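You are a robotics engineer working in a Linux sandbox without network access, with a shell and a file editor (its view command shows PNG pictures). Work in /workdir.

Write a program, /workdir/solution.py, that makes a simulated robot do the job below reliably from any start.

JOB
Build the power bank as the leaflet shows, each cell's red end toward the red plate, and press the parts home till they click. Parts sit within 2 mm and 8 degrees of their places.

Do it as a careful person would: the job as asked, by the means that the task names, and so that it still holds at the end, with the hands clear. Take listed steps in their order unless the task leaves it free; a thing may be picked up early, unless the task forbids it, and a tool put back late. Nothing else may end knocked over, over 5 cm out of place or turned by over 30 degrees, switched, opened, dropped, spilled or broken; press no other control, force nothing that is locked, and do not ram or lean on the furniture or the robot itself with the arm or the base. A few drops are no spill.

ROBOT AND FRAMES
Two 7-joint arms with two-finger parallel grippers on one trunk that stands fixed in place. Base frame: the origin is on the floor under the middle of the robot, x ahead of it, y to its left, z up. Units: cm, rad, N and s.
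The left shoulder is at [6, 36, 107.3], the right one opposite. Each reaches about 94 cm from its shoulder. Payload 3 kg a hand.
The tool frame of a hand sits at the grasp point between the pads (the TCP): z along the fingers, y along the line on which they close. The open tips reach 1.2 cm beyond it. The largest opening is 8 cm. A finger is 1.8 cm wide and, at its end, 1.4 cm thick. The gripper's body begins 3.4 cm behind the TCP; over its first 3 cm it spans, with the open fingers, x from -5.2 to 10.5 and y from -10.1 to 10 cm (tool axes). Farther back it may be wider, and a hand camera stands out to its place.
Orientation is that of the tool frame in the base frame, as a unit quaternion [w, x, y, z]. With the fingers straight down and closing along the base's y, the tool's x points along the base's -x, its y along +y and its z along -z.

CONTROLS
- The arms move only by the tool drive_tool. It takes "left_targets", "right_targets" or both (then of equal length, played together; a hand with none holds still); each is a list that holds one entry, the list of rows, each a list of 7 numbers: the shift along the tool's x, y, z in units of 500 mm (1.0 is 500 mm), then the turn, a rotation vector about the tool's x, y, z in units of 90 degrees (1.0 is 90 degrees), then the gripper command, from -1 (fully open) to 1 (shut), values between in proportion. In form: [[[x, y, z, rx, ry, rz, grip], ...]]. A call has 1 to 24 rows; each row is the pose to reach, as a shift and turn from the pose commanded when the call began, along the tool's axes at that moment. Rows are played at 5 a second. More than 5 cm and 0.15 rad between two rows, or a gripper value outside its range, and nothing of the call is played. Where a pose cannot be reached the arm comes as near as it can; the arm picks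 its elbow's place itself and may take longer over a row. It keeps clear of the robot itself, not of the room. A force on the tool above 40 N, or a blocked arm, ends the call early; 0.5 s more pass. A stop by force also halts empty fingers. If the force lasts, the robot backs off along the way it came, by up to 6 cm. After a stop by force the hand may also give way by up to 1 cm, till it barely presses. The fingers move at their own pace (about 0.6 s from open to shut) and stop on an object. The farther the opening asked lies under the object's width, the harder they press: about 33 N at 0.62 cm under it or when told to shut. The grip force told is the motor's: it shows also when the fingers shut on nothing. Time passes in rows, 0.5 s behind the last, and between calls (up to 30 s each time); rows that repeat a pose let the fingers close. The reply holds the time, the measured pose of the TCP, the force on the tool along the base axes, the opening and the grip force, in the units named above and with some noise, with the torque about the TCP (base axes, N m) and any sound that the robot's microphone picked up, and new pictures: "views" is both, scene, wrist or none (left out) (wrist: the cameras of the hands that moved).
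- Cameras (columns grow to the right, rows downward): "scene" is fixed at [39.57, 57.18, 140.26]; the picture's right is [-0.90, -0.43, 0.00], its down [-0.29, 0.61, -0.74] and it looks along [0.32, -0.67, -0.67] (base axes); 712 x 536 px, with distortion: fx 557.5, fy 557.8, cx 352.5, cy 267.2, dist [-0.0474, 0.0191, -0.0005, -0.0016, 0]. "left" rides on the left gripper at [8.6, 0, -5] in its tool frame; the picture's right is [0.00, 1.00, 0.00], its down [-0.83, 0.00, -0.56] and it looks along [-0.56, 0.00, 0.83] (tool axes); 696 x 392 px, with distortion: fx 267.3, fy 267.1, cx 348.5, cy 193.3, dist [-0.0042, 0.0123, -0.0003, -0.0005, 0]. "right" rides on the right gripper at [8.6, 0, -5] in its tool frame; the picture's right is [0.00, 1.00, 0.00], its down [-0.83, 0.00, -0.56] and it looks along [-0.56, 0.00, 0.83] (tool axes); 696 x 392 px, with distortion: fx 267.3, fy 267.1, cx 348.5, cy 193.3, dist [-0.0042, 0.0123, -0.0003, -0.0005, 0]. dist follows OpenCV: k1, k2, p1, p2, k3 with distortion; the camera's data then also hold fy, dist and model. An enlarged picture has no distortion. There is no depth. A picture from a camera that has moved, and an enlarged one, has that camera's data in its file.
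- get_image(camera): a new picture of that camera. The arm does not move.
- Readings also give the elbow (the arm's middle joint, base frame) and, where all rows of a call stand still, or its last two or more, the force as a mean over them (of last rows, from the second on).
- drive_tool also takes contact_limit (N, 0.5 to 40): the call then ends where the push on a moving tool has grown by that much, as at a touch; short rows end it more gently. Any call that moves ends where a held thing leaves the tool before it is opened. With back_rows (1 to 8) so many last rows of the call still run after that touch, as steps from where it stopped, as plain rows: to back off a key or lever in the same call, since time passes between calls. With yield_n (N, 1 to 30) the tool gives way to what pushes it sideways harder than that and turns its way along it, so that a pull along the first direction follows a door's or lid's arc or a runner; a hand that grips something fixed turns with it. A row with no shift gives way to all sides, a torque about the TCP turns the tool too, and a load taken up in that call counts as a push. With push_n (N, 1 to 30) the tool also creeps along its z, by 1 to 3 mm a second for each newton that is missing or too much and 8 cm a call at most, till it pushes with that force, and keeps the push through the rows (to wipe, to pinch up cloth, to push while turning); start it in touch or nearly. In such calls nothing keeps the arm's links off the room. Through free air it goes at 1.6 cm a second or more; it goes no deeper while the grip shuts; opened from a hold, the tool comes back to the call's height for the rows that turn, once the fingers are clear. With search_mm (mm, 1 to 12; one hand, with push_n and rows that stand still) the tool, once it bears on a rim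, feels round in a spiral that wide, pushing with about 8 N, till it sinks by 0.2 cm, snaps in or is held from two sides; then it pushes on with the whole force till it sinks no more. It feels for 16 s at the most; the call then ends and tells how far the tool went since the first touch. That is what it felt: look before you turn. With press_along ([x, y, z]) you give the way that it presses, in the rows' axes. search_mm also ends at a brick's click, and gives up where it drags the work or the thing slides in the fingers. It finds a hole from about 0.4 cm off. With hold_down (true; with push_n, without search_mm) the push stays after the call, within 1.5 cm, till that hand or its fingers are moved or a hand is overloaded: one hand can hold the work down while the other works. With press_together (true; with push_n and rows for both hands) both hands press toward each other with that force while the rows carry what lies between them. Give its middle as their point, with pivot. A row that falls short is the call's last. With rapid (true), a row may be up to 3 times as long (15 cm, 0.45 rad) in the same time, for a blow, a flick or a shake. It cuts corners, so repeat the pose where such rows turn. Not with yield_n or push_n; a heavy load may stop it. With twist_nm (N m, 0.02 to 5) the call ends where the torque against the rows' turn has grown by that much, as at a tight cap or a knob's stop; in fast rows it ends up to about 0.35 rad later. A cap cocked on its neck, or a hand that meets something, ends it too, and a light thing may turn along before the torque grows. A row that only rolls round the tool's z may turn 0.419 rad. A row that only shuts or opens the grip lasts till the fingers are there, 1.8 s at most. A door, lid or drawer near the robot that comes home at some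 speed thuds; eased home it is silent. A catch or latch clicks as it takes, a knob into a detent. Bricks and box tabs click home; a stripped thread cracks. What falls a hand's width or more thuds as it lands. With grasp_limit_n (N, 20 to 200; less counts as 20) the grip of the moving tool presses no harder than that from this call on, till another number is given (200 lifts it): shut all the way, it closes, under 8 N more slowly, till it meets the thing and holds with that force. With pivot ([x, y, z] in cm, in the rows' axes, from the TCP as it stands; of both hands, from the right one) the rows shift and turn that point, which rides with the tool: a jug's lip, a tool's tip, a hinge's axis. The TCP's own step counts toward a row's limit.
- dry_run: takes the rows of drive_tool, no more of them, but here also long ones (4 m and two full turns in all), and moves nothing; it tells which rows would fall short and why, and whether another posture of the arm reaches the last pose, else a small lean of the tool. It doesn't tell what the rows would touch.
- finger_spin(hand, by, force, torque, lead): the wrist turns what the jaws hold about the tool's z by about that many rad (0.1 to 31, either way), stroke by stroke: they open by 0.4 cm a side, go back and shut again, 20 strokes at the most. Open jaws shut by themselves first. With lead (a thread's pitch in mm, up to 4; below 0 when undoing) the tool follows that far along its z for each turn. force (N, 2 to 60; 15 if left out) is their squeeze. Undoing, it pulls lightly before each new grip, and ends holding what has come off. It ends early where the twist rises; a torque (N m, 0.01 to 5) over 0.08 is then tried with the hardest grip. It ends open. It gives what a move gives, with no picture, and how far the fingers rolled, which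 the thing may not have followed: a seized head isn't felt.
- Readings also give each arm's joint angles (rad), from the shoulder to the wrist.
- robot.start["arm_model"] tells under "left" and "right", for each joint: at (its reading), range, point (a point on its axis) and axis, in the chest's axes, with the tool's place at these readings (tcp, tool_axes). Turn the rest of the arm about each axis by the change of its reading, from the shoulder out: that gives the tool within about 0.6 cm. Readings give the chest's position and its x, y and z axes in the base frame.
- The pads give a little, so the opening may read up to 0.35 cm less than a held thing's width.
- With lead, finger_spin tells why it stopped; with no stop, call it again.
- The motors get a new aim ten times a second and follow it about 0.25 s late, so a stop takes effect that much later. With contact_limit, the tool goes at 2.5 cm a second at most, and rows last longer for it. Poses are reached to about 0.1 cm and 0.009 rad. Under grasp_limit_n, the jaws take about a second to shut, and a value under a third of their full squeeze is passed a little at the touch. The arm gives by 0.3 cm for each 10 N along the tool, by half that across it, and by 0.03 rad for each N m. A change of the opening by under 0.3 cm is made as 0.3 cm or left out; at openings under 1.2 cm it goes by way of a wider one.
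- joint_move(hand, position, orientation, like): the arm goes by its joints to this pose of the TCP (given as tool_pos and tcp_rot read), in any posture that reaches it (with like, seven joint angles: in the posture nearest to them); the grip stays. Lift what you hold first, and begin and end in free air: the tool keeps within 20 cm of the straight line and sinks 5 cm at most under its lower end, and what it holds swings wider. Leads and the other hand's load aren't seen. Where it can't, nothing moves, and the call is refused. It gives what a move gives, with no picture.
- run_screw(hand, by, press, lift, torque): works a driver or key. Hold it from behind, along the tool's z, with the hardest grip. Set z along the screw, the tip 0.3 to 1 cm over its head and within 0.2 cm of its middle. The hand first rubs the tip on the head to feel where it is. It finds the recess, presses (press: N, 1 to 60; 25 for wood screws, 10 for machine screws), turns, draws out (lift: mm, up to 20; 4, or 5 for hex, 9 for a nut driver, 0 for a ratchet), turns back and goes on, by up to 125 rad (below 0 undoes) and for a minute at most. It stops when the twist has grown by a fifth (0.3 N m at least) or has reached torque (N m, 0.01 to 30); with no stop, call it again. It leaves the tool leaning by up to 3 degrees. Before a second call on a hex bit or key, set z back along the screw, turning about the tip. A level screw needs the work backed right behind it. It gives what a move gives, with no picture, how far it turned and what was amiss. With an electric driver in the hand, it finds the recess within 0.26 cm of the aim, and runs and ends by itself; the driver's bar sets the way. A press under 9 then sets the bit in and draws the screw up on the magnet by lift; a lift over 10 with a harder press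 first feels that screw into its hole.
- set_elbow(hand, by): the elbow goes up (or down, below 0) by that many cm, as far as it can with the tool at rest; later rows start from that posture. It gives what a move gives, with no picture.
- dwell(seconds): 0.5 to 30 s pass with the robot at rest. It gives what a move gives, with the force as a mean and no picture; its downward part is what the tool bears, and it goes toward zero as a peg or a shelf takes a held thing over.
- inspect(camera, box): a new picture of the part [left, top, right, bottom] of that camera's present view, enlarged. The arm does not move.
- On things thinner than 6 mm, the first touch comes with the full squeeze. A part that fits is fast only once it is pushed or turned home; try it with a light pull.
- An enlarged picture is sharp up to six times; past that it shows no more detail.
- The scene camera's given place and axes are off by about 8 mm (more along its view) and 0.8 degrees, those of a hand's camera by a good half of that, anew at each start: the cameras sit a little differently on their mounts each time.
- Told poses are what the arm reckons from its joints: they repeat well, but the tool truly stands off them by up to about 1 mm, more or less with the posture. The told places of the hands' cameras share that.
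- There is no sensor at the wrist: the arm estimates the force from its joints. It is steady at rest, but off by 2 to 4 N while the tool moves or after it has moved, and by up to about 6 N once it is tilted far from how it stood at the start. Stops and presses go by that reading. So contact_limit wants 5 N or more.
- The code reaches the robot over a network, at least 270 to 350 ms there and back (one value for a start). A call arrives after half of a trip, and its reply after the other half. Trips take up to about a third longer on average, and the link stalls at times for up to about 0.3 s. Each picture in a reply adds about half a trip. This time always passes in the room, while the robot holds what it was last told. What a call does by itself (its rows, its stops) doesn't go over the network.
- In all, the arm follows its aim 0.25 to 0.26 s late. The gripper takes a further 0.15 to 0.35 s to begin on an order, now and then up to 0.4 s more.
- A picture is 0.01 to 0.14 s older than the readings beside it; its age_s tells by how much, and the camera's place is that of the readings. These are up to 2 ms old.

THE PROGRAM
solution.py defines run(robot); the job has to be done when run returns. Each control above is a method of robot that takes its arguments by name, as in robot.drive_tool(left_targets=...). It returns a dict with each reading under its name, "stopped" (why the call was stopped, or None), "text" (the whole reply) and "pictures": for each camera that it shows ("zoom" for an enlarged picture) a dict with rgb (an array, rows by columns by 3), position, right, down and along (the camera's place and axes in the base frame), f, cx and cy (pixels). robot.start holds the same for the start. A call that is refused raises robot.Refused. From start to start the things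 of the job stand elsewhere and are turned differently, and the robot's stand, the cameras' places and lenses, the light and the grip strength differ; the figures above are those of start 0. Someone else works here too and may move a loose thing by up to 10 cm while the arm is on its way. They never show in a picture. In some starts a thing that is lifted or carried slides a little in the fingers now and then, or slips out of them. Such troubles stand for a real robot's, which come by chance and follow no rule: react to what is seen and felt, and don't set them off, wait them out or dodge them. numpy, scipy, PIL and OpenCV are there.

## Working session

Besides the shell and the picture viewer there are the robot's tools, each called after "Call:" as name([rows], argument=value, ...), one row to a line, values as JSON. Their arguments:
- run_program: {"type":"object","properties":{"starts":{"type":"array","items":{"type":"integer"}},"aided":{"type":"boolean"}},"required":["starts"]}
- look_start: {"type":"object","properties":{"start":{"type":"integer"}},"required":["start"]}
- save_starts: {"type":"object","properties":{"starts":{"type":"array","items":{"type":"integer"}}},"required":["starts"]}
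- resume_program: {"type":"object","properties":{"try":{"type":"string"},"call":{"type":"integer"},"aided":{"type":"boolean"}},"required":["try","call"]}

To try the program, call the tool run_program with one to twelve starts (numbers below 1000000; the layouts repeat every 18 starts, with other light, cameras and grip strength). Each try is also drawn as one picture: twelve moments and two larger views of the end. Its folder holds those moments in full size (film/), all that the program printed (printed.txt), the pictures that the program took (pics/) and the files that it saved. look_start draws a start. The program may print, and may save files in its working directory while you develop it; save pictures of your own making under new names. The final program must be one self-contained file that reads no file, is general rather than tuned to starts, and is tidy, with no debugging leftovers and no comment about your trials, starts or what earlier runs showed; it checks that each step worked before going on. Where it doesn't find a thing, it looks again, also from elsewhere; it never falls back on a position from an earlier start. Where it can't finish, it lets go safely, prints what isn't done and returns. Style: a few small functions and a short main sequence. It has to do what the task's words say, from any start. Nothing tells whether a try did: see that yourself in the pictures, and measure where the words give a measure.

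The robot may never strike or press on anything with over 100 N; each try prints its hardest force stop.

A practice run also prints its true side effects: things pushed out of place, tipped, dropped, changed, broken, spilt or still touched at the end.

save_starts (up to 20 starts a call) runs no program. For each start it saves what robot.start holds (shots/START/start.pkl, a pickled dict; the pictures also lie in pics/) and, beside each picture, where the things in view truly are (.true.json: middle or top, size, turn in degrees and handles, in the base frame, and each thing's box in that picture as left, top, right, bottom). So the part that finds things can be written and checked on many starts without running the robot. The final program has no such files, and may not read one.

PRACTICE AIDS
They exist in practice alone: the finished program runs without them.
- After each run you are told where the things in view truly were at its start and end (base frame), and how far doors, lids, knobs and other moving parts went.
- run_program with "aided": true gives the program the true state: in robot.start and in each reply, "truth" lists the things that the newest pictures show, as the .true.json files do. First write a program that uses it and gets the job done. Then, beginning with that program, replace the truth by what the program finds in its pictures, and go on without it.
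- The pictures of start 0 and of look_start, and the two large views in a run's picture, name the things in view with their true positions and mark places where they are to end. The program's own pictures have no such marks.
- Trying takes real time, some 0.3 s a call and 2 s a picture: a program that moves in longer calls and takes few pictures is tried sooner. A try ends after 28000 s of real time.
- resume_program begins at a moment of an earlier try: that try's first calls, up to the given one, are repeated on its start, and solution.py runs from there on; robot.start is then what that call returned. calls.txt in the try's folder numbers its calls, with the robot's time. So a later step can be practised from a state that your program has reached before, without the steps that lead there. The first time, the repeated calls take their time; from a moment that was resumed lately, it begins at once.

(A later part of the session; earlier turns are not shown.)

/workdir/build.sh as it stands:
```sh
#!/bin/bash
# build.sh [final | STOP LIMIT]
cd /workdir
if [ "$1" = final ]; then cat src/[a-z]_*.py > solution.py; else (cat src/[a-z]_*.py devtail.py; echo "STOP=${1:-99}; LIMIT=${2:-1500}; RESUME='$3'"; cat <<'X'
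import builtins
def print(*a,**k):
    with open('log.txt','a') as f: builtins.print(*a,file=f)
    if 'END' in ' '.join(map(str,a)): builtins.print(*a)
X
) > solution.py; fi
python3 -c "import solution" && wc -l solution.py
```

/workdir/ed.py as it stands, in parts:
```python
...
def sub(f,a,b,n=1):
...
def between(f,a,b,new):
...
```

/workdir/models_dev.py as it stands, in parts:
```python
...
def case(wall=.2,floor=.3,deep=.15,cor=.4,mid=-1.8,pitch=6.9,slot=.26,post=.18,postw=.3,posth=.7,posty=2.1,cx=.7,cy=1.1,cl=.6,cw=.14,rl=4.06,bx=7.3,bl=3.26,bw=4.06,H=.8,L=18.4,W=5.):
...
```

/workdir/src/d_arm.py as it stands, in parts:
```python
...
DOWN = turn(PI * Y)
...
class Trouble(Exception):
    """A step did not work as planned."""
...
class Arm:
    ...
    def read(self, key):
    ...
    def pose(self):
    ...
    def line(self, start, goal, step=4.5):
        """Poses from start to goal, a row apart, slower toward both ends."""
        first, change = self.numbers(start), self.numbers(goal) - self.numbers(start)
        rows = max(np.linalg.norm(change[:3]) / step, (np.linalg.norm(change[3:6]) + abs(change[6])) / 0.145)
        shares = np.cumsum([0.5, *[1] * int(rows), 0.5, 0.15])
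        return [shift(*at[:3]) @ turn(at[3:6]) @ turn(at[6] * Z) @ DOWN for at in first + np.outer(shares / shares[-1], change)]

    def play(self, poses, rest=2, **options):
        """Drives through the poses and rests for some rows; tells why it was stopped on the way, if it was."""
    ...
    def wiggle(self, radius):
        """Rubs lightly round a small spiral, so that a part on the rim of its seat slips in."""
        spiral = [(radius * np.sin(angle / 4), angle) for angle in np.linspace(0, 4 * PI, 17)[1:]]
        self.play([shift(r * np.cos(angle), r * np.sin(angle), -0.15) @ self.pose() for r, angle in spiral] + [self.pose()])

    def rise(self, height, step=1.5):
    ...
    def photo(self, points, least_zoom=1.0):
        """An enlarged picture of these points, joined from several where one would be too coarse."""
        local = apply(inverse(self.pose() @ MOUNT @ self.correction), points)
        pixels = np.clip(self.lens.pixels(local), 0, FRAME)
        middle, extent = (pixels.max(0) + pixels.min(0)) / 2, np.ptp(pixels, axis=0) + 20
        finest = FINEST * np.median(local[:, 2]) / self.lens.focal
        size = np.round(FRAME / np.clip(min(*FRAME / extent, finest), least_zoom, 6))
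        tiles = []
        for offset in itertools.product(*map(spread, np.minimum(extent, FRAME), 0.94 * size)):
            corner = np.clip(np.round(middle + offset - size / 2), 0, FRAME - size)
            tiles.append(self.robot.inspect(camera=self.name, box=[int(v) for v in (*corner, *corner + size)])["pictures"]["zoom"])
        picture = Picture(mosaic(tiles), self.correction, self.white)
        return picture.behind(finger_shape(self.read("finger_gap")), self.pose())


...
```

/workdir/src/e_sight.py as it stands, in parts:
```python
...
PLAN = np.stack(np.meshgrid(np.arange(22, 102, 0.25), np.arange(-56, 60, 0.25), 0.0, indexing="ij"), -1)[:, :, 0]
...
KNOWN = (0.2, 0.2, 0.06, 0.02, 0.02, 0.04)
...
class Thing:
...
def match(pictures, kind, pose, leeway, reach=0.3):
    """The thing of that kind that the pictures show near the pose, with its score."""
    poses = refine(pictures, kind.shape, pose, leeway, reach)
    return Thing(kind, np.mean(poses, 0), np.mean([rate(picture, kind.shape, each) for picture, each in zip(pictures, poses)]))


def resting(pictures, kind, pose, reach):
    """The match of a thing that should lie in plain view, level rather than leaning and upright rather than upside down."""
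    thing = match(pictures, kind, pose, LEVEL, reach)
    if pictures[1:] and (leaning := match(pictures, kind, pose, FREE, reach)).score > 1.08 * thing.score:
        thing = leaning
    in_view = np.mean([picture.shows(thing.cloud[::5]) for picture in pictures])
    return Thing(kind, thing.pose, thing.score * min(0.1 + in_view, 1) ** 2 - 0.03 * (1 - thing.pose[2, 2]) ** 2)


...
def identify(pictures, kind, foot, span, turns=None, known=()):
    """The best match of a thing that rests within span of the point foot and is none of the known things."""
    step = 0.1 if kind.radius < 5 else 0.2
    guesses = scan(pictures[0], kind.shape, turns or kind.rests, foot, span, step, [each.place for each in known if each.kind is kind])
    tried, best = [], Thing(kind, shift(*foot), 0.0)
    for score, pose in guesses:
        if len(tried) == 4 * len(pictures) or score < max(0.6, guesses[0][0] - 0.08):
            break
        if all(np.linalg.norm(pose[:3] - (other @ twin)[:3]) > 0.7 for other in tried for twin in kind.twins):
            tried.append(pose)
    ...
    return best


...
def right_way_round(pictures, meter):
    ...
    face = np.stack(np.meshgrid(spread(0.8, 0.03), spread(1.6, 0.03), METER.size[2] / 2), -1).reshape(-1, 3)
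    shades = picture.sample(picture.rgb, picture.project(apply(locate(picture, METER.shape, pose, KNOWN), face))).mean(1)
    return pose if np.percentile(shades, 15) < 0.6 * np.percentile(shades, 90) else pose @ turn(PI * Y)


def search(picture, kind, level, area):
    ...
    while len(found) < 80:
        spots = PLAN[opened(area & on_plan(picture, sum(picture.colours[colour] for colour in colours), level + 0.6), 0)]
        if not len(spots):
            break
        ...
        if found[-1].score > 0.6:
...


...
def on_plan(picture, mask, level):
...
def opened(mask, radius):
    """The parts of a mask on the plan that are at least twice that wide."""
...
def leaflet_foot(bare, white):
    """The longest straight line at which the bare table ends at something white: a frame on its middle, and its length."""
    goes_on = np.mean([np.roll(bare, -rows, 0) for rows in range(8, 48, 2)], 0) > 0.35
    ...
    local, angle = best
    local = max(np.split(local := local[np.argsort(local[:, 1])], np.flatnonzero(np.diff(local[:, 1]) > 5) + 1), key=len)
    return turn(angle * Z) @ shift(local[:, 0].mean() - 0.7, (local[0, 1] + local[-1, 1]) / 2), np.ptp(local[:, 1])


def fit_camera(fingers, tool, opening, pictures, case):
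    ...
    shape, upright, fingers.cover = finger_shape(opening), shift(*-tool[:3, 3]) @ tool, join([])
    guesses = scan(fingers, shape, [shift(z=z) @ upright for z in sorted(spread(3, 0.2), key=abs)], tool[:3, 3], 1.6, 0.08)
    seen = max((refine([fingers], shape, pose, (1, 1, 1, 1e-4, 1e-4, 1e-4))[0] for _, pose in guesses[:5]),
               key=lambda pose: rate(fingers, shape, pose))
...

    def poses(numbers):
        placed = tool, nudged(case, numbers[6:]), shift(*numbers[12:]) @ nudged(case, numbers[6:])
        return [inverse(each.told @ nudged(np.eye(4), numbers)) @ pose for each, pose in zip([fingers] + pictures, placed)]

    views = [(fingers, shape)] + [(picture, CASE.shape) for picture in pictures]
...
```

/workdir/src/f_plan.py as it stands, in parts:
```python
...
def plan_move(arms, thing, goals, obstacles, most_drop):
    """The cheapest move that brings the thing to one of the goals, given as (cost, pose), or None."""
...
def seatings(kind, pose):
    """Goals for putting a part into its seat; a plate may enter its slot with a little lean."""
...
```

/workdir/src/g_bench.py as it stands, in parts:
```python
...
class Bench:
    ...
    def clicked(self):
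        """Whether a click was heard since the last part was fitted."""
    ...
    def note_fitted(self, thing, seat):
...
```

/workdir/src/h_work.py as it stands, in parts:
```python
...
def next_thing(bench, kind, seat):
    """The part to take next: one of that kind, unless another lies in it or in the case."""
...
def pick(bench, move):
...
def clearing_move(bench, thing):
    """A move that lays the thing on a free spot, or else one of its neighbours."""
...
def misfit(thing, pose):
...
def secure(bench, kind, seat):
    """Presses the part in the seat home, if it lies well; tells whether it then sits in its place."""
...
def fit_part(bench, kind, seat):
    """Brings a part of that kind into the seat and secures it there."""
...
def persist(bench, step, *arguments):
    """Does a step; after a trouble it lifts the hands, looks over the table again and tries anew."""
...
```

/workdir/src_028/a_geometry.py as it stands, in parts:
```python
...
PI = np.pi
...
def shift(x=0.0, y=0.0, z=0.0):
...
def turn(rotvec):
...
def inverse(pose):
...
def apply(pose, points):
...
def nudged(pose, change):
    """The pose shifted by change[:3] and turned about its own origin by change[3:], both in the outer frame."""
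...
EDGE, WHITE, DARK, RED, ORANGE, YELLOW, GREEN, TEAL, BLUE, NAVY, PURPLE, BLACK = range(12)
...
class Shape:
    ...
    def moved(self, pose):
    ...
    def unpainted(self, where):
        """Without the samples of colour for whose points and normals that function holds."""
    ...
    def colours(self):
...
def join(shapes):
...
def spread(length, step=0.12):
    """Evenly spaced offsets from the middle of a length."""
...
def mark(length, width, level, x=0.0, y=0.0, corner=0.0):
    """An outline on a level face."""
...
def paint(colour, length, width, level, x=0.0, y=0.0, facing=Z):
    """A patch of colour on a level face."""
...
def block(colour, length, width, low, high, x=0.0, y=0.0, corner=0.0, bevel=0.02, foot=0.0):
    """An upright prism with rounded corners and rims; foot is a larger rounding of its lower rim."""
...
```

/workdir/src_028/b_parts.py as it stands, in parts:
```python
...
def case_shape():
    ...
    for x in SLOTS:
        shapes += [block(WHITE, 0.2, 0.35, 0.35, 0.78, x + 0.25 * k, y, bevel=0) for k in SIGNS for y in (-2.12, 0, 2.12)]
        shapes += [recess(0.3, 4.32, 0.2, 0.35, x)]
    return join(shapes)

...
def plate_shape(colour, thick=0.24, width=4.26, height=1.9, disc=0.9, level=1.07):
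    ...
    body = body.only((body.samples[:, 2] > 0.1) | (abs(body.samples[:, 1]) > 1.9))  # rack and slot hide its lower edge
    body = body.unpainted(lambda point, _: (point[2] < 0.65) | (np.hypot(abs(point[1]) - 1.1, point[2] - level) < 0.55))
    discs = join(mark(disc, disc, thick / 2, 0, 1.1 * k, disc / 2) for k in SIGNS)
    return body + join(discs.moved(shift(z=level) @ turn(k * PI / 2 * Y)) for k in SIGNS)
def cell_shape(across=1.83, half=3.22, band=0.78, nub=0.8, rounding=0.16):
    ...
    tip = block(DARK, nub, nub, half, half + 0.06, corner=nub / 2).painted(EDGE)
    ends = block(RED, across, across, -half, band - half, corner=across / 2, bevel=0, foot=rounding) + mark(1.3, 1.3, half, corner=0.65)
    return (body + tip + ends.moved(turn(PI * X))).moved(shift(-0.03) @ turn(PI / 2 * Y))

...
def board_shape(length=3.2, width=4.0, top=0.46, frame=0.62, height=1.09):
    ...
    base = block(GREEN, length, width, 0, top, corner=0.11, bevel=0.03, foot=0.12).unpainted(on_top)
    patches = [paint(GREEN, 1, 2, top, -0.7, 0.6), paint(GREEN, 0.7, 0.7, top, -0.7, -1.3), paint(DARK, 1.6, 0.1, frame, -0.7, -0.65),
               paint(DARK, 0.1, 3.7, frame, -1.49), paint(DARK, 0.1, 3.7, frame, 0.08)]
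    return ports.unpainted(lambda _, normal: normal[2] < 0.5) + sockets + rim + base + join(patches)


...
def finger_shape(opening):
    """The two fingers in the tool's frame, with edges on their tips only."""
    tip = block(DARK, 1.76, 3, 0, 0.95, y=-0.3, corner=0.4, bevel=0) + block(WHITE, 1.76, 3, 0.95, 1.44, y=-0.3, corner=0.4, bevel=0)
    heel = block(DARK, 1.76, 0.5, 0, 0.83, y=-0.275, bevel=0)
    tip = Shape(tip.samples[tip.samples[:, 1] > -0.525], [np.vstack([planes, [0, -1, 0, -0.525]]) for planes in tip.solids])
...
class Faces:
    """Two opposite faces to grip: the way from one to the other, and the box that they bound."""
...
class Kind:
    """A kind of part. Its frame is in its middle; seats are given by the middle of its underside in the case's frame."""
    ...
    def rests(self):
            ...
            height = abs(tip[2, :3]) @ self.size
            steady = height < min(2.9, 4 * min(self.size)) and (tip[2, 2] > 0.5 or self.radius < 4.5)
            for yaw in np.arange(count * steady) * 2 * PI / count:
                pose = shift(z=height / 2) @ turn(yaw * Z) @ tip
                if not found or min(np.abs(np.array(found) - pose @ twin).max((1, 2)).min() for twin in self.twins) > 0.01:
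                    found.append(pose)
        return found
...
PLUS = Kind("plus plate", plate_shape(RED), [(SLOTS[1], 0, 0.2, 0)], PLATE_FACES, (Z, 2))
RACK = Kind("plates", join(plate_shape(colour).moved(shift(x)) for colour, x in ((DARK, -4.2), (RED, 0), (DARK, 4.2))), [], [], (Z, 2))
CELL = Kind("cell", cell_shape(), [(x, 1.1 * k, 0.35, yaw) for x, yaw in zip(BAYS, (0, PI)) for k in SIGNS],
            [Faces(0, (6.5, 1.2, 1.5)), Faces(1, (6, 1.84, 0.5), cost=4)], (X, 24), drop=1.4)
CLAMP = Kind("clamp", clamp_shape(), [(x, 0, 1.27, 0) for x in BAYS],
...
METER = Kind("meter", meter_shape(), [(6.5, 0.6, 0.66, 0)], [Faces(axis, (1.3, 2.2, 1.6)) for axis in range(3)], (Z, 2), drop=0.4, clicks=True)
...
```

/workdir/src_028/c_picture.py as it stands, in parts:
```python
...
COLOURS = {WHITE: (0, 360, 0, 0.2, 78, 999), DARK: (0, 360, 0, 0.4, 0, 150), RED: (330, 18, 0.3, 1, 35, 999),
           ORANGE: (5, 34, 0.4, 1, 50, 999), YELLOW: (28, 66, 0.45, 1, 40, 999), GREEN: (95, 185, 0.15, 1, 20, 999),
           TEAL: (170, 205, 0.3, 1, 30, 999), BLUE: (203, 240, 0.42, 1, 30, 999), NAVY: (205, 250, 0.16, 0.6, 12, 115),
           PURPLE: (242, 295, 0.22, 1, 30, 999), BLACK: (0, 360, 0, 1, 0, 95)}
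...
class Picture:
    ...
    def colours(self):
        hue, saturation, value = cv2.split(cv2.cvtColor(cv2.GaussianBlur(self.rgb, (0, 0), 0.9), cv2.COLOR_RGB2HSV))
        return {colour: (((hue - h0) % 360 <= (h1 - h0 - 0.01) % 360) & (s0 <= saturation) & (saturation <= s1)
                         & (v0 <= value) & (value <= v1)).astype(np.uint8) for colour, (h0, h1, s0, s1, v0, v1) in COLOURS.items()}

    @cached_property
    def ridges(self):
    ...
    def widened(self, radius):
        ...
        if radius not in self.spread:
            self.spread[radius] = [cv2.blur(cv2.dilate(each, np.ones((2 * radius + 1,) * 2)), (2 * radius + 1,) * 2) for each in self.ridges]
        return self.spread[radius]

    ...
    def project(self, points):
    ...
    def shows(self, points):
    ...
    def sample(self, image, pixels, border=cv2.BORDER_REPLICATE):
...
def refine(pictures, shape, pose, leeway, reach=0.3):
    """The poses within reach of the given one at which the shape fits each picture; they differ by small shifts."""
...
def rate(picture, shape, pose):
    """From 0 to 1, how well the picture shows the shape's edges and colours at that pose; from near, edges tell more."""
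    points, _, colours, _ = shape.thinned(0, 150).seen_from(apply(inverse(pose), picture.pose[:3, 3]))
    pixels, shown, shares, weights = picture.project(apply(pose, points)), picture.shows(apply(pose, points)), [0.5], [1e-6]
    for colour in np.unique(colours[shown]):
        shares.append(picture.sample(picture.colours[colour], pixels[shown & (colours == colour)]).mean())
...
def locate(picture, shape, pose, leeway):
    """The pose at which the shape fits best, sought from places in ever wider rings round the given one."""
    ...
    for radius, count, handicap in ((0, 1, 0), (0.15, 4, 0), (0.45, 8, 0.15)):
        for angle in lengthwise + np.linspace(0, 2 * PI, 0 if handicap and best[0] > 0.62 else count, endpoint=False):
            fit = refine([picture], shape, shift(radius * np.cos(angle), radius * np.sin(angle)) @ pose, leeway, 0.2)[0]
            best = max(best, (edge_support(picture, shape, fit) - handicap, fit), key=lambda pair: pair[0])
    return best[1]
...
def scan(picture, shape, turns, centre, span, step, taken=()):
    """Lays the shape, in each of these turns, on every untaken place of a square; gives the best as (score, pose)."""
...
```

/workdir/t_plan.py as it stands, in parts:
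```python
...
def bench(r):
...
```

```bash
cd /workdir && cat src/g_bench.py devtail.py ed.py
```

```text
# ---------------------------------------------------------------- the bench

class Bench:
    """What is known of the table, the assembly and the loose parts, and the looks that keep it up to date."""

    def __init__(self, robot):
        self.robot, self.arms = robot, [Arm(robot, "left", 1), Arm(robot, "right", -1)]
        self.level, self.surveys = 74.0, 0  # a usual table's height, till it is measured
        self.case, self.fitted, self.candidates, self.racked, self.tried = None, [], {}, [], []
        self.bare, self.mats, self.ground, self.leaflet = None, None, None, np.zeros((0, 3))

    def assembly(self):
        return [self.case] + [Thing(kind, self.case.pose @ seat) for kind, seat in self.fitted]

    def assembly_shape(self):
        return built(len(self.fitted))

    def missing(self, kind):
        return len(kind.seats) - sum(each is kind for each, _ in self.fitted)

    def clicked(self):
        """Whether a click was heard since the last part was fitted."""
        return any(arm.clicks for arm in self.arms)

    def note_fitted(self, thing, seat):
        self.candidates[thing.kind].remove(thing)
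        self.fitted.append((thing.kind, seat))
        for arm in self.arms:
            arm.clicks = 0

    def loose(self):
        return [thing for kind, things in self.candidates.items() for thing in things[:self.missing(kind)]]

    def obstacles(self, thing):
        """Points that the hand has to keep clear of when it moves the thing; for a flat one it may touch the ground."""
        others = [other.cloud for other in self.assembly() + self.loose() if other is not thing]
        return np.vstack([self.ground - 0.2 * thing.flat * Z] + others)

    def free_spots(self, thing):
        """Up to three places on bare table where both arms have room to work."""
        room = depth_in(self.bare)
        for other in self.assembly() + self.loose():
            for point in other.cloud[::97] if other is not thing else []:
                room = np.minimum(room, np.linalg.norm((PLAN - point)[..., :2], axis=2))
        merit = np.where(room > thing.kind.radius + 1, np.minimum(room, 6) - 0.12 * np.linalg.norm(PLAN - (54, 0, 0), axis=2), -np.inf)
        spots = []
        while len(spots) < 3 and merit.max() > -np.inf:
            spots.append(PLAN[divmod(merit.argmax(), merit.shape[1])])
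            merit[np.linalg.norm(PLAN - spots[-1], axis=2) < 10] = -np.inf
        return [spot + self.level * Z for spot in spots]

    def clear_of_leaflet(self, tool):
        return hand_gaps(apply(inverse(tool), self.leaflet), 8).min(initial=1) > 0.1

    def effort(self, arm, tool):
        return arm.strain(tool) if self.clear_of_leaflet(tool) else np.inf

    def park(self, arm):
        if distance(arm.pose(), arm.home, 10) > 2:
            self.cross(arm, arm.home, rest=0)
        if arm.twist() > 0.3:
            arm.unwind()

    def travel(self, arm, goal, rest=4):
        """Brings an arm to a pose, with the other arm out of its way."""
        for each in self.arms:
            if each is not arm or arm.twist() > 1.1 and arm.read("gripper_force") < 5:
                self.park(each)
        self.cross(arm, goal, rest)

    def cross(self, arm, goal, rest):
        """Moves an arm to a pose by a way that leads over the parts and round the leaflet."""
        start = arm.pose()
        for back in range(0, 16, 2):
            ends = [shift(-back, 0, max(self.level + 7 + back - pose[2, 3], 0)) @ pose for pose in (start, goal)]
            if all(map(self.clear_of_leaflet, arm.line(*ends))):
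                break
        legs = [leg for leg in itertools.pairwise([start, *ends, goal]) if distance(*leg, 10) > 1e-6]
        step = 2.5 if arm.read("gripper_force") > 5 else 4.5
        arm.follow([pose for leg in legs for pose in arm.line(*leg, step)], rest)

    def overview(self):
        """Pictures of the whole table, from other places each time."""
        pictures, self.surveys = [], self.surveys + 1
        ahead, aside = 4 * np.sin(np.array([2.0, 1.3]) * (self.surveys - 2))
        for arm, (x, slant) in itertools.product(self.arms, ((52, 0.18), (76, 0.38))):
            self.travel(arm, looking_at((x + ahead, (19 + aside) * arm.side, self.level), 39, 0, slant))
            arm.lens.pose = arm.pose() @ MOUNT
            pictures.append(arm.photo(arm.lens.on_level([[100, 10], [596, 280]], self.level), 2.5))
        return pictures

    def find_case(self, pictures, area):
        """Finds the case with what is fitted so far, and maybe the next part: where it was, else near there."""
        if self.case:
            pictures = sorted(pictures, key=lambda picture: -picture.shows(around(self.case.cloud, 8)).mean())[:2]
            area = area & (np.linalg.norm((PLAN - self.case.place)[..., :2], axis=2) < 12)
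        for count in (len(self.fitted), len(self.fitted) + 1):
            kind = Kind("assembly", built(count), [], [])
            rise = shift(z=(kind.size[2] - CASE.size[2]) / 2)
            found = distinct([match([picture], kind, self.case.pose @ rise, LEVEL) for picture in pictures if self.case], 0.55)
            if found := found or distinct(thing for each in pictures for thing in search(each.fresh(), kind, self.level, area)):
                self.case = Thing(CASE, self.levelled(found[0].pose), found[0].score)
                return
        if not self.case:
            raise Trouble("the case was not found")

    def calibrate(self):
        """Finds how each hand camera sits on its mount and tints its pictures, with the case as the target."""
        pictures, self.case = self.overview(), None
        self.find_case(pictures, self.map_table(pictures))
        for arm in self.arms[::-1]:
            pictures = []
            for away in (36, 20):
                self.travel(*self.viewpoints([arm], self.case.place, away, [0.0])[0], rest=6)
                pictures.insert(0, arm.photo(np.vstack([self.case.cloud + 1.5 * k for k in SIGNS])))
            arm.grip(2.5)
            opening = arm.grip(2.5)
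            fingers = arm.photo(apply(arm.pose(), finger_shape(opening).cloud()))
            arm.opening = 8.0
            arm.correction, self.case = fit_camera(fingers, arm.pose(), opening, pictures, self.case)
            if self.case.score < 0.45:
                raise Trouble(f"the {arm.name} camera could not be calibrated")
            floor = pictures[0].sample(pictures[0].rgb, pictures[0].project(apply(self.case.pose, paint(WHITE, 16, 3, -0.1).cloud())))
            arm.white = arm.white * np.median(floor / floor.mean(1, keepdims=True), 0)
        self.level = self.case.place[2] - CASE.size[2] / 2

    def survey(self):
        """Maps the table and finds the assembly and all parts that are still to be fitted."""
        pictures, before = self.overview(), self.case
        area = self.map_table(pictures)
        self.find_case(pictures, area)
        for picture, thing in itertools.product(pictures, self.assembly()[1:]):
            picture.blank(thing)
        for rack in [] if self.racked else self.find(RACK, pictures, area, [])[:1]:
            self.racked = [Thing(kind, rack.pose @ shift(x), 0.8) for kind, x in ((MINUS, -4.2), (PLUS, 0), (MINUS, 4.2))]
        inside = [Thing(thing.kind, self.case.pose @ inverse(before.pose) @ thing.pose, 0.7)
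                  for thing in self.loose() if before.spans(thing.place)]
        for kind in sorted(filter(self.missing, STEPS), key=lambda kind: -kind.radius):
            self.candidates[kind] = self.find(kind, pictures, area, self.racked + inside)

    def find(self, kind, pictures, area, expected):
        """Candidates for a kind of part, the likeliest first; less likely places are searched only while too few are found."""
        found = [self.weighed(thing) for thing in expected if thing.kind is kind]
        on_case = (abs(apply(inverse(self.case.pose), PLAN))[..., :2] < CASE.size[:2] / 2 + 0.5).all(2)
        usual, crowded = STANDS.get(kind, 0), self.mats | on_case
        passes = [(~crowded, usual, 0, 0.75), (crowded, usual, 0.1, 0.75), (area, 0.5 * (not usual), 0.1, 0.6), (on_case, 2.2, 0.15, 0.6)]
        for part, height, handicap, good in passes:
            if len(distinct(found, good)) < max(self.missing(kind), 1):
                found += [self.weighed(thing, handicap) for each in pictures for thing in search(each, kind, self.level + height, area & part)]
        return distinct(found, 0.3)

    def weighed(self, thing, handicap=0.0):
        """The candidate with a lower score if it lies within a larger part, or where one has been tried before."""
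        within = any(other.score > 0.6 and other.kind.radius > thing.kind.radius and other.spans(thing.place) for other in self.loose())
        tries = sum(other.kind is thing.kind and np.linalg.norm(other.place - thing.place) < 1 for other in self.tried)
        return Thing(thing.kind, thing.pose, 0.3 + (thing.score - handicap - 0.22 * within - 0.3) / (1 + tries))

    def map_table(self, pictures):
        """Notes where the table is bare and how high mats and leaflet stand; gives the area in which parts can lie."""
        self.bare = np.any([bare_table(picture, self.level) for picture in pictures], 0)
        foot, length = leaflet_foot(self.bare, np.any([on_plan(each, each.colours[WHITE], self.level) for each in pictures], 0))
        behind, along, _ = np.moveaxis(apply(inverse(foot), PLAN), 2, 0) * (length > 20)  # a shorter line is a mat's edge
        leaflet = (0 < behind) & (behind < 14) & (abs(along) < length / 2 + 1)
        self.mats = ~self.bare & (depth_in(depth_in(~opened(self.bare, 1)) < 4.5) < 6)
        ground = PLAN + (self.level + np.where(leaflet, 1.9 * behind, 0.4 * self.mats))[..., None] * Z
        self.ground, self.leaflet = ground.reshape(-1, 3), ground[::4, ::4][leaflet[::4, ::4]]
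        outline = cv2.convexHull(cv2.findNonZero(opened(self.bare, 1).astype(np.uint8)))
        table = cv2.fillConvexPoly(np.zeros(behind.shape, np.uint8), outline, 1) > 0
        return table & ~self.bare & ~((behind > 0) & (abs(along) < length / 2 + 1 + behind / 2))

    def viewpoints(self, arms, point, away, sides=(-0.8, 0.8)):
        """The first of the arms that can look at the point, and easy poses for it, turned about that much from its own direction."""
        turns, slants = np.reshape(np.meshgrid(spread(2 * PI, 0.2), (0.45, 0.6, 0.8, 0.95)), (2, -1))
        for least, arm in itertools.product((25, 1), arms):
            tools = np.array([looking_at(point, away, heading(point - arm.shoulder) + yaw, slant) for yaw, slant in zip(turns, slants)])
            costs, chosen = [self.effort(arm, tool) for tool in tools] + 4 * abs(slants - 0.6), []
            if np.isfinite(costs).sum() > least:
                for side in sides:
                    chosen.append((costs + abs(turns - side - 0.7 * np.sin(2 * self.surveys - 4))).argmin())
                    costs = costs + 20 * np.maximum(1 - abs(turns - turns[chosen[-1]]), 0)
                return [(arm, tool) for tool in sorted(tools[chosen], key=lambda tool: abs(arm.numbers(tool)[6] - arm.numbers(arm.pose())[6]))]
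        raise Trouble("no camera can get near enough")

    def look(self, thing):
        """Two close pictures of a thing from different sides."""
        arms = sorted(self.arms, key=lambda arm: np.linalg.norm(thing.place - arm.shoulder) + 0.3 * distance(arm.pose(), thing.pose, 0))
        pictures = []
        for arm, tool in self.viewpoints(arms, thing.place, 16 + thing.kind.radius / 2):
            arm.opening = 8.0
            self.travel(arm, tool)
            pictures.append(arm.photo(around(thing.cloud, 2.5)))
        return pictures

    def case_in(self, picture, with_next=False):
        """The case's pose by a close picture of the assembly."""
        shape = built(len(self.fitted) + with_next)
        pose = locate(picture, shape, self.levelled(self.case.pose), (0.2, 0.2, 0.04, 0.005, 0.005, 0.03))
        if edge_support(picture, shape, pose) < 0.42:
            raise CaseMoved("the case is not where it was")
        return pose

    def look_for_case(self, arm):
        self.travel(*self.viewpoints([arm], self.case.place, 36, [0.0])[0])
        self.find_case([arm.photo(around(self.case.cloud, 11), 2.5)], True)

    def levelled(self, pose):
        """The nearest pose at which the case stands on the table."""
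        return shift(*pose[:2, 3], self.level + CASE.size[2] / 2) @ turn(heading(pose[:3, 0]) * Z)


def around(points, margin):
    return np.vstack([points[::7] + margin * k * axis for k in SIGNS for axis in (X, Y)])

# ======== dev instrumentation
import json,time,sys,pickle,os
np.set_printoptions(precision=2,suppress=True,linewidth=200)
_G=dict(n=0,t0=time.time(),sim=0,truth=[],bench=None,depth=0)
def log(*a): print(f"[{_G['sim']:.0f}|{time.time()-_G['t0']:.0f}]",*a,flush=True)
class _Rob:
    def __init__(s,r): s.r=r; s.start=r.start; s.Refused=r.Refused; s.n=int(RESUME.split('/b')[-1][:-4]) if RESUME else 0
    def __getattr__(s,k):
        def f(**kw):
            s.n+=1; _G['call']=s.n
            rep=getattr(s.r,k)(**kw)
            _G['sim']=rep.get('time_s',_G['sim'])
            _G.get('F',[]).append(rep)
            if rep.get('truth'): _G['truth']=rep['truth']
            if k not in('inspect','get_image'):
                h=kw.get('hand') or ('left' if 'left_targets' in kw else 'right')
                open('q.txt','a').write(f"{s.n} {k} {h} {rep.get(h+'_joint angles')} {rep.get(h+'_elbow')} {rep.get(h+'_tool_pos')} {rep.get(h+'_tcp_rot')} {rep['time_s']}\n")
                ex={q:v for q,v in rep.items() if q not in s.start and q not in('text','stopped','pictures','truth') and 'joints allow' not in q and 'mean force' not in q and 'stop' not in q}
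                ln=[l for l in rep['text'].split('\n') if l.split(':')[0] not in rep]
                if ex or (rep['stopped'] and 'as was asked' not in rep['stopped']) or ln: log('   REPLY',s.n,str(rep['stopped'])[:80],ex,ln)
            return rep
        return f
def _err(a,b):
    d=inverse(a)@b; return f"d={d[:3,3]} r={np.degrees(rotvec(d)).round(1)}"
_photo=Arm.photo
def _ph(self,*a,**k):
    p=_photo(self,*a,**k); _G['n']+=1; p.id=_G['n']; T=p.told
    cv2.imwrite(f'p{p.id:03}.png',np.clip(p.rgb*self.white+.5,0,255).astype(np.uint8)[:,:,::-1])
    json.dump(dict(position=T[:3,3].tolist(),right=T[:3,0].tolist(),down=T[:3,1].tolist(),along=T[:3,2].tolist(),f=p.focal,cx=p.centre[0],cy=p.centre[1],tool=self.pose().tolist(),gap=float(self.read('finger_gap')),corr=self.correction.tolist(),white=np.array(self.white).tolist(),truth=_G['truth'],call=_G['call']),open(f'p{p.id:03}.json','w'))
    return p
Arm.photo=_ph
def _rec(tag,pics,kind,before,after,score):
    b=_G['bench']
    with open('fits.jsonl','a') as f: f.write(json.dumps(dict(tag=tag,pics=[p.id for p in pics],kind=kind,before=before.tolist(),pose=after.tolist(),score=float(score),case=b.case.pose.tolist(),fitted=[(k.name,s.tolist()) for k,s in b.fitted]))+'\n')
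    c=[t['centre'] for t in _G['truth'] if np.linalg.norm(np.array(t['centre'])-after[:3,3])<1 and kind.split()[0] in t['name']]
    log(f"  {tag} {kind} p{[p.id for p in pics]} s={score:.2f} dw={(after-before)[:3,3]} r={np.degrees(rotvec(inverse(before)@after)).round(1)}",f"true_err={after[:3,3]-c[0]}" if c else '')
_match=match
def match(pictures,kind,pose,*a,**k):
    t=_match(pictures,kind,pose,*a,**k); who=sys._getframe(1).f_code.co_name
    _G['last']=max(_G.get('last',0),t.score)
    return t
_sight=sight_held
def sight_held(move,*a):
    b=move.arm.pose()@inverse(move.grasp); _G['last']=0; p=_sight(move,*a)
    _rec('held',[p],move.thing.kind.name,b,move.arm.pose()@inverse(move.grasp),_G['last']); return p
_track=Bench.case_in
def _tc(self,picture,*a,**k):
    b=q=self.case.pose
    try: q=_track(self,picture,*a,**k); return q
    finally: _rec('track',[picture],'case',b,q,edge_support(picture,built(len(self.fitted)+bool(k)),q))
Bench.case_in=_tc
_loc=locate
def locate(picture,shape,pose,*a):
    q=_loc(picture,shape,pose,*a)
    if sys._getframe(1).f_code.co_name=='pick': _rec('pick',[picture],next(k.name for k in STEPS if k.shape is shape),pose,q,rate(picture,shape,q))
    return q
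_mis=misfit
def misfit(t,pose):
    if sys._getframe(1).f_code.co_name=='offset_from': C=_G['bench'].case.pose; _rec('seated',_G['look'],t.kind.name,C@pose,C@t.pose,t.score)
    return _mis(t,pose)
_off=offset_from
def offset_from(*a):
    r=_off(*a)
    if r>.15: log(f'  OFFSET {r:.2f} p[{_G["n"]}]')
    return r
_look=Bench.look
def _lk(self,*a,**k):
    _G['look']=_look(self,*a,**k); return _G['look']
Bench.look=_lk
_examine=examine
def examine(bench,thing,*a):
    b=thing.pose; s=thing.score; ok=_examine(bench,thing,*a); _rec(f'examine({s:.2f}) up={thing.pose[2,:3]}',_G['look'],thing.kind.name,b,thing.pose,thing.score); return ok
_plan=plan_move
def plan_move(arms,thing,*a):
    t=time.time(); m=_plan(arms,thing,*a)
    if m:
        A,B=thing.pose@m.grasp,m.goal@m.grasp
        log(f"  plan {thing.kind.name} at {thing.place} {m.arm.name} cost={m.cost:.1f} w={m.width} g={m.grasp[:3,3]} pitch={np.degrees(np.arcsin([A[2,0],B[2,0]])).round()} drop={m.drop:.1f} goal={m.goal[:3,3]} up={m.goal[2,2]:.2f} ({time.time()-t:.1f}s)")
    else: log(f"  plan {thing.kind.name} at {thing.place} none ({time.time()-t:.1f}s)")
    return m
_feel=Arm.feel
def _fl(self,goal,*a,**k):
    e0=(self.pose()-goal)[:3,3]; r=_feel(self,goal,*a,**k); log(f"  feel {sys._getframe(1).f_code.co_name} #{_G['call']} from {e0} end {(self.pose()-goal)[:3,3]} r={np.degrees(rotvec(inverse(goal)@self.pose())).round(1)} F={self.read('contact_force')} gap={self.read('finger_gap')}"); return r
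Arm.feel=_fl
_press=Arm.press
def _pr(self,*a):
    p=self.pose(); _G['F']=[]; r=_press(self,*a); log(f"  press #{_G['call']} F={[f[self.name+'_contact_force'][2] for f in _G.pop('F')]} moved {(self.pose()-p)[:3,3]}"); return r
Arm.press=_pr
_unw=Arm.unwind
def _uw(self):
    q=self.read('joint angles'); _unw(self); log('  unwind',self.name,q,self.read('joint angles'))
Arm.unwind=_uw
_survey=Bench.survey
def _sv(self):
    _survey(self); log('SURVEY p',_G['n'],'level',round(self.level,2),'case',self.case.place,' | '.join(k.name+' '+' '.join(f'{t.score:.2f}@{t.place[0]:.0f},{t.place[1]:.0f}' for t in v[:self.missing(k)+1]) for k,v in self.candidates.items()))
Bench.survey=_sv
_fit=fit_part
def fit_part(bench,kind,seat):
    log('PART',kind.name,len(bench.fitted),'call',_G['call'])
    _save(bench)
    if len(bench.fitted)>=STOP or time.time()-_G['t0']>LIMIT: raise SystemError('dev stop')
    return _fit(bench,kind,seat)
_K={k.name:k for k in STEPS+(CASE,)}
class _P(pickle.Pickler):
    def persistent_id(s,o): return o.name if isinstance(o,Kind) else 'robot' if isinstance(o,_Rob) else 'Thing' if o is Thing else None
class _U(pickle.Unpickler):
    def persistent_load(s,i): return Thing if i=='Thing' else _K.get(i)
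def _save(b):
    _P(open(f"b{_G['call']}.pkl",'wb')).dump((dict(vars(b),arms=[{k:v for k,v in vars(a).items() if k in('correction','white','opening','shunned')} for a in b.arms]),_G['n']))
def _resume(robot,path):
    b=Bench(robot); d,_G['n']=_U(open(path,'rb')).load()
    for a,v in zip(b.arms,d.pop('arms')): vars(a).update(v)
    d.pop('robot'); vars(b).update(d); todo=[(k,s) for k in STEPS for s in k.seats][len(b.fitted):]
    try:
        for k,s in todo: persist(b,fit_part,k,s)
    except Trouble as e: log(e)
    for a in b.arms: b.park(a)
_init=Bench.__init__
def _in(self,r): _init(self,r); _G['bench']=self
Bench.__init__=_in
_run=run
def run(robot):
    _G['t0']=time.time()
    try: _resume(_Rob(robot),RESUME) if RESUME else _run(_Rob(robot))
    except SystemError as e: log(e)
    except Exception as e: log(__import__('traceback').format_exc()); log('END CRASH',repr(e)[:80])
    log('END fitted',len(_G['bench'].fitted),'MB',__import__('resource').getrusage(0).ru_maxrss//1000)
import glob
def sub(f,a,b,n=1):
    f=glob.glob(f'/workdir/src/{f}_*.py')[0] if len(f)==1 else f
    s=open(f).read(); assert a in s,(f,a); open(f,'w').write(s.replace(a,b,n))
def between(f,a,b,new):
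    f=glob.glob(f'/workdir/src/{f}_*.py')[0] if len(f)==1 else f
    s=open(f).read(); i=s.index(a); j=s.index(b,i) if b else len(s); open(f,'w').write(s[:i]+new+s[j:])
```

```bash
cd /workdir && cp -r src src_029 && cat > e1.py <<'EOF'
from ed import *
between('h','def bring(','    pick(bench, move)','''def seating_move(bench, thing, seat, may_drop):
    """A move straight into the seat, or None; where the fingers have no room there, they may let go a little higher."""
    goals, obstacles, drop = seatings(thing.kind, bench.case.pose @ seat), bench.obstacles(thing), thing.kind.drop
    move = plan_move(bench.arms, thing, goals, obstacles, drop)
    return plan_move(bench.arms, thing, goals, obstacles, drop + 0.3) if may_drop and not move else move


def bring(bench, thing, kind, seat, may_drop):
    """Moves a part into the seat if it belongs there and one grasp can do that, else to a free spot; tells which."""
    direct = thing.kind is kind and seating_move(bench, thing, seat, may_drop)
    move = direct or clearing_move(bench, thing)
''')
between('h','def fit_part(','def persist(','''def fit_part(bench, kind, seat):
    """Brings a part of that kind into the seat and secures it there."""
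    for attempt in range(8):
        thing = next_thing(bench, kind, seat)
        lies_there = thing.kind is kind and misfit(thing, bench.case.pose @ seat) < 0.3
        may_stay = lies_there and (attempt % 3 < 2 or bench.clicked())
        if (may_stay or bring(bench, thing, kind, seat, thing.flat or attempt > 1)) and secure(bench, kind, seat):
            return bench.note_fitted(thing, seat)
    raise Trouble(f"the {kind.name} is not in its seat")


''')
EOF
python3 e1.py && ./build.sh 99 4500 && awk 'length>120{print FILENAME":"FNR": "length}' src/*.py | wc -l
```

```text
1678 solution.py
61
```

```bash
cd /workdir && cat src/[a-z]_*.py > /tmp/before.py && cat > e2.py <<'EOF'
from ed import *
import re
def w(f, a, ind):
    """break at the | in a, indenting the rest"""
    left,right=a.split('¦')
    s=open(glob.glob(f'/workdir/src/{f}_*.py')[0]).read()
    assert s.count(left+' '+right)==1,(f,a,s.count(left+' '+right))
    sub(f,left+' '+right,left+'\n'+' '*ind+right)
w('a','level, facing=cap)¦for level, cap in',16)
sub('b','''        shapes += [block(WHITE, 0.2, 0.35, 0.35, 0.78, x + 0.25 * k, y, bevel=0) for k in SIGNS for y in (-2.12, 0, 2.12)]
''','''        shapes += [block(WHITE, 0.2, 0.35, 0.35, 0.78, x + 0.25 * k, y, bevel=0)
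                   for k in SIGNS for y in (-2.12, 0, 2.12)]
''')
sub('b','''    body = body.unpainted(lambda point, _: (point[2] < 0.65) | (np.hypot(abs(point[1]) - 1.1, point[2] - level) < 0.55))
''','''    body = body.unpainted(lambda at, _: (at[2] < 0.65) | (np.hypot(abs(at[1]) - 1.1, at[2] - level) < 0.55))
''')
sub('b','''    ends = block(RED, across, across, -half, band - half, corner=across / 2, bevel=0, foot=rounding) + mark(1.3, 1.3, half, corner=0.65)
''','''    red_end = block(RED, across, across, -half, band - half, corner=across / 2, bevel=0, foot=rounding)
    ends = red_end + mark(1.3, 1.3, half, corner=0.65)
''')
sub('b','''    patches = [paint(GREEN, 1, 2, top, -0.7, 0.6), paint(GREEN, 0.7, 0.7, top, -0.7, -1.3), paint(DARK, 1.6, 0.1, frame, -0.7, -0.65),
               paint(DARK, 0.1, 3.7, frame, -1.49), paint(DARK, 0.1, 3.7, frame, 0.08)]
''','''    patches = [paint(GREEN, 1, 2, top, -0.7, 0.6), paint(GREEN, 0.7, 0.7, top, -0.7, -1.3),
               paint(DARK, 1.6, 0.1, frame, -0.7, -0.65), paint(DARK, 0.1, 3.7, frame, -1.49),
               paint(DARK, 0.1, 3.7, frame, 0.08)]
''')
sub('b','''    tip = block(DARK, 1.76, 3, 0, 0.95, y=-0.3, corner=0.4, bevel=0) + block(WHITE, 1.76, 3, 0.95, 1.44, y=-0.3, corner=0.4, bevel=0)
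''','''    tip = join(block(colour, 1.76, 3, low, high, y=-0.3, corner=0.4, bevel=0)
               for colour, low, high in ((DARK, 0, 0.95), (WHITE, 0.95, 1.44)))
''')
w('b','tip.samples[:, 1] > -0.525],¦[np.vstack([planes, [0, -1',16)
w('b','and (tip[2, 2] > 0.5 or self.radius < 4.5)\n            for yaw¦in',0) if False else None
sub('b','''                if not found or min(np.abs(np.array(found) - pose @ twin).max((1, 2)).min() for twin in self.twins) > 0.01:
''','''                if not found or all(abs(found - pose @ twin).max((1, 2)).min() > 0.01 for twin in self.twins):
''')
sub('b','''RACK = Kind("plates", join(plate_shape(colour).moved(shift(x)) for colour, x in ((DARK, -4.2), (RED, 0), (DARK, 4.2))), [], [], (Z, 2))
''','''RACK = Kind("plates", join(plate_shape(colour).moved(shift(x)) for colour, x in ((DARK, -4.2), (RED, 0), (DARK, 4.2))),
            [], [], (Z, 2))
''')
w('b','[(6.5, 0.6, 0.66, 0)],¦[Faces(axis, (1.3',13)
# c
sub('c','''        hue, saturation, value = cv2.split(cv2.cvtColor(cv2.GaussianBlur(self.rgb, (0, 0), 0.9), cv2.COLOR_RGB2HSV))
        return {colour: (((hue - h0) % 360 <= (h1 - h0 - 0.01) % 360) & (s0 <= saturation) & (saturation <= s1)
                         & (v0 <= value) & (value <= v1)).astype(np.uint8) for colour, (h0, h1, s0, s1, v0, v1) in COLOURS.items()}
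''','''        hue, saturation, value = cv2.split(cv2.cvtColor(cv2.GaussianBlur(self.rgb, (0, 0), 0.9), cv2.COLOR_RGB2HSV))
        return {colour: (((hue - h0) % 360 <= (h1 - h0 - 0.01) % 360) & (s0 <= saturation) & (saturation <= s1)
                         & (v0 <= value) & (value <= v1)).astype(np.uint8)
                for colour, (h0, h1, s0, s1, v0, v1) in COLOURS.items()}
''')
sub('c','''            self.spread[radius] = [cv2.blur(cv2.dilate(each, np.ones((2 * radius + 1,) * 2)), (2 * radius + 1,) * 2) for each in self.ridges]
''','''            size = (2 * radius + 1,) * 2
            self.spread[radius] = [cv2.blur(cv2.dilate(each, np.ones(size)), size) for each in self.ridges]
''')
sub('c','''    pixels, shown, shares, weights = picture.project(apply(pose, points)), picture.shows(apply(pose, points)), [0.5], [1e-6]
''','''    pixels, shown = picture.project(apply(pose, points)), picture.shows(apply(pose, points))
    shares, weights = [0.5], [1e-6]
''')
sub('c','''        for angle in lengthwise + np.linspace(0, 2 * PI, 0 if handicap and best[0] > 0.62 else count, endpoint=False):
            fit = refine([picture], shape, shift(radius * np.cos(angle), radius * np.sin(angle)) @ pose, leeway, 0.2)[0]
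''','''        if handicap and best[0] > 0.62:
            break
        for angle in lengthwise + np.linspace(0, 2 * PI, count, endpoint=False):
            start = shift(radius * np.cos(angle), radius * np.sin(angle)) @ pose
            fit = refine([picture], shape, start, leeway, 0.2)[0]
''')
# d
sub('d','''        return [shift(*at[:3]) @ turn(at[3:6]) @ turn(at[6] * Z) @ DOWN for at in first + np.outer(shares / shares[-1], change)]
''','''        stations = first + np.outer(shares / shares[-1], change)
        return [shift(*at[:3]) @ turn(at[3:6]) @ turn(at[6] * Z) @ DOWN for at in stations]
''')
sub('d','''        self.play([shift(r * np.cos(angle), r * np.sin(angle), -0.15) @ self.pose() for r, angle in spiral] + [self.pose()])
''','''        poses = [shift(r * np.cos(angle), r * np.sin(angle), -0.15) @ self.pose() for r, angle in spiral]
        self.play(poses + [self.pose()])
''')
sub('d','''            tiles.append(self.robot.inspect(camera=self.name, box=[int(v) for v in (*corner, *corner + size)])["pictures"]["zoom"])
''','''            box = [int(value) for value in (*corner, *corner + size)]
            tiles.append(self.robot.inspect(camera=self.name, box=box)["pictures"]["zoom"])
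''')
# e
sub('e','''    return Thing(kind, np.mean(poses, 0), np.mean([rate(picture, kind.shape, each) for picture, each in zip(pictures, poses)]))
''','''    scores = [rate(picture, kind.shape, each) for picture, each in zip(pictures, poses)]
    return Thing(kind, np.mean(poses, 0), np.mean(scores))
''')
sub('e','"""The match of a thing that should lie in plain view, level rather than leaning and upright rather than upside down."""','"""The match of a thing that should lie in plain view, and is likelier level and upright than not."""')
sub('e','''    guesses = scan(pictures[0], kind.shape, turns or kind.rests, foot, span, step, [each.place for each in known if each.kind is kind])
''','''    taken = [each.place for each in known if each.kind is kind]
    guesses = scan(pictures[0], kind.shape, turns or kind.rests, foot, span, step, taken)
''')
sub('e','''    shades = picture.sample(picture.rgb, picture.project(apply(locate(picture, METER.shape, pose, KNOWN), face))).mean(1)
''','''    pixels = picture.project(apply(locate(picture, METER.shape, pose, KNOWN), face))
    shades = picture.sample(picture.rgb, pixels).mean(1)
''')
sub('e','''        spots = PLAN[opened(area & on_plan(picture, sum(picture.colours[colour] for colour in colours), level + 0.6), 0)]
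''','''        coloured = on_plan(picture, sum(picture.colours[colour] for colour in colours), level + 0.6)
        spots = PLAN[opened(area & coloured, 0)]
''')
sub('e','"""The longest straight line at which the bare table ends at something white: a frame on its middle, and its length."""','"""The longest line at which the bare table ends at something white: a frame on its middle, and its length."""')
sub('e','''    local = max(np.split(local := local[np.argsort(local[:, 1])], np.flatnonzero(np.diff(local[:, 1]) > 5) + 1), key=len)
''','''    local = local[np.argsort(local[:, 1])]
    local = max(np.split(local, np.flatnonzero(np.diff(local[:, 1]) > 5) + 1), key=len)
''')
sub('e','''    guesses = scan(fingers, shape, [shift(z=z) @ upright for z in sorted(spread(3, 0.2), key=abs)], tool[:3, 3], 1.6, 0.08)
''','''    levels = [shift(z=z) @ upright for z in sorted(spread(3, 0.2), key=abs)]
    guesses = scan(fingers, shape, levels, tool[:3, 3], 1.6, 0.08)
''')
sub('e','''        return [inverse(each.told @ nudged(np.eye(4), numbers)) @ pose for each, pose in zip([fingers] + pictures, placed)]
''','''        correction = nudged(np.eye(4), numbers)
        return [inverse(each.told @ correction) @ pose for each, pose in zip([fingers] + pictures, placed)]
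''')
EOF
python3 e2.py; awk 'length>120{print FILENAME":"FNR": "$0}' src/[a-e]*.py
```

```text
src/a_geometry.py:154:     return np.hstack([*np.broadcast_arrays(centre, tangent, first, second), np.tile([radius, solid, colour], (len(centre), 1))])
src/a_geometry.py:214:     rows += [sample_rows(points + (middle + up) * Z, Z, normals, normals, 0, 0, colour) for up in spread(high - low, 0.45)]
src/b_parts.py:106:     """A kind of part. Its frame is in its middle; seats are given by the middle of its underside in the case's frame."""
src/b_parts.py:121:         for tip in [turn(angle * axis) for angle, axis in ((0, X), (PI / 2, X), (-PI / 2, X), (PI / 2, Y), (-PI / 2, Y), (PI, X))]:
src/b_parts.py:144:              [Faces(1, (1.3, 3.3, 0.63), (0.95, 0, 0.23)), Faces(1, (3.2, 4, 0.5), (0, 0, -0.3), 2), Faces(0, (3.2, 4, 1.09), cost=2)])
src/c_picture.py:105:         return cv2.remap(image, grid, None, cv2.INTER_LINEAR, borderMode=border).reshape(pixels.shape[:-1] + image.shape[2:])
src/c_picture.py:200:     """From 0 to 1, how well the picture shows the shape's edges and colours at that pose; from near, edges tell more."""
src/d_arm.py:160:     """The tool's pose at which its camera looks at the point from that far away, slanted that much from the vertical."""
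```

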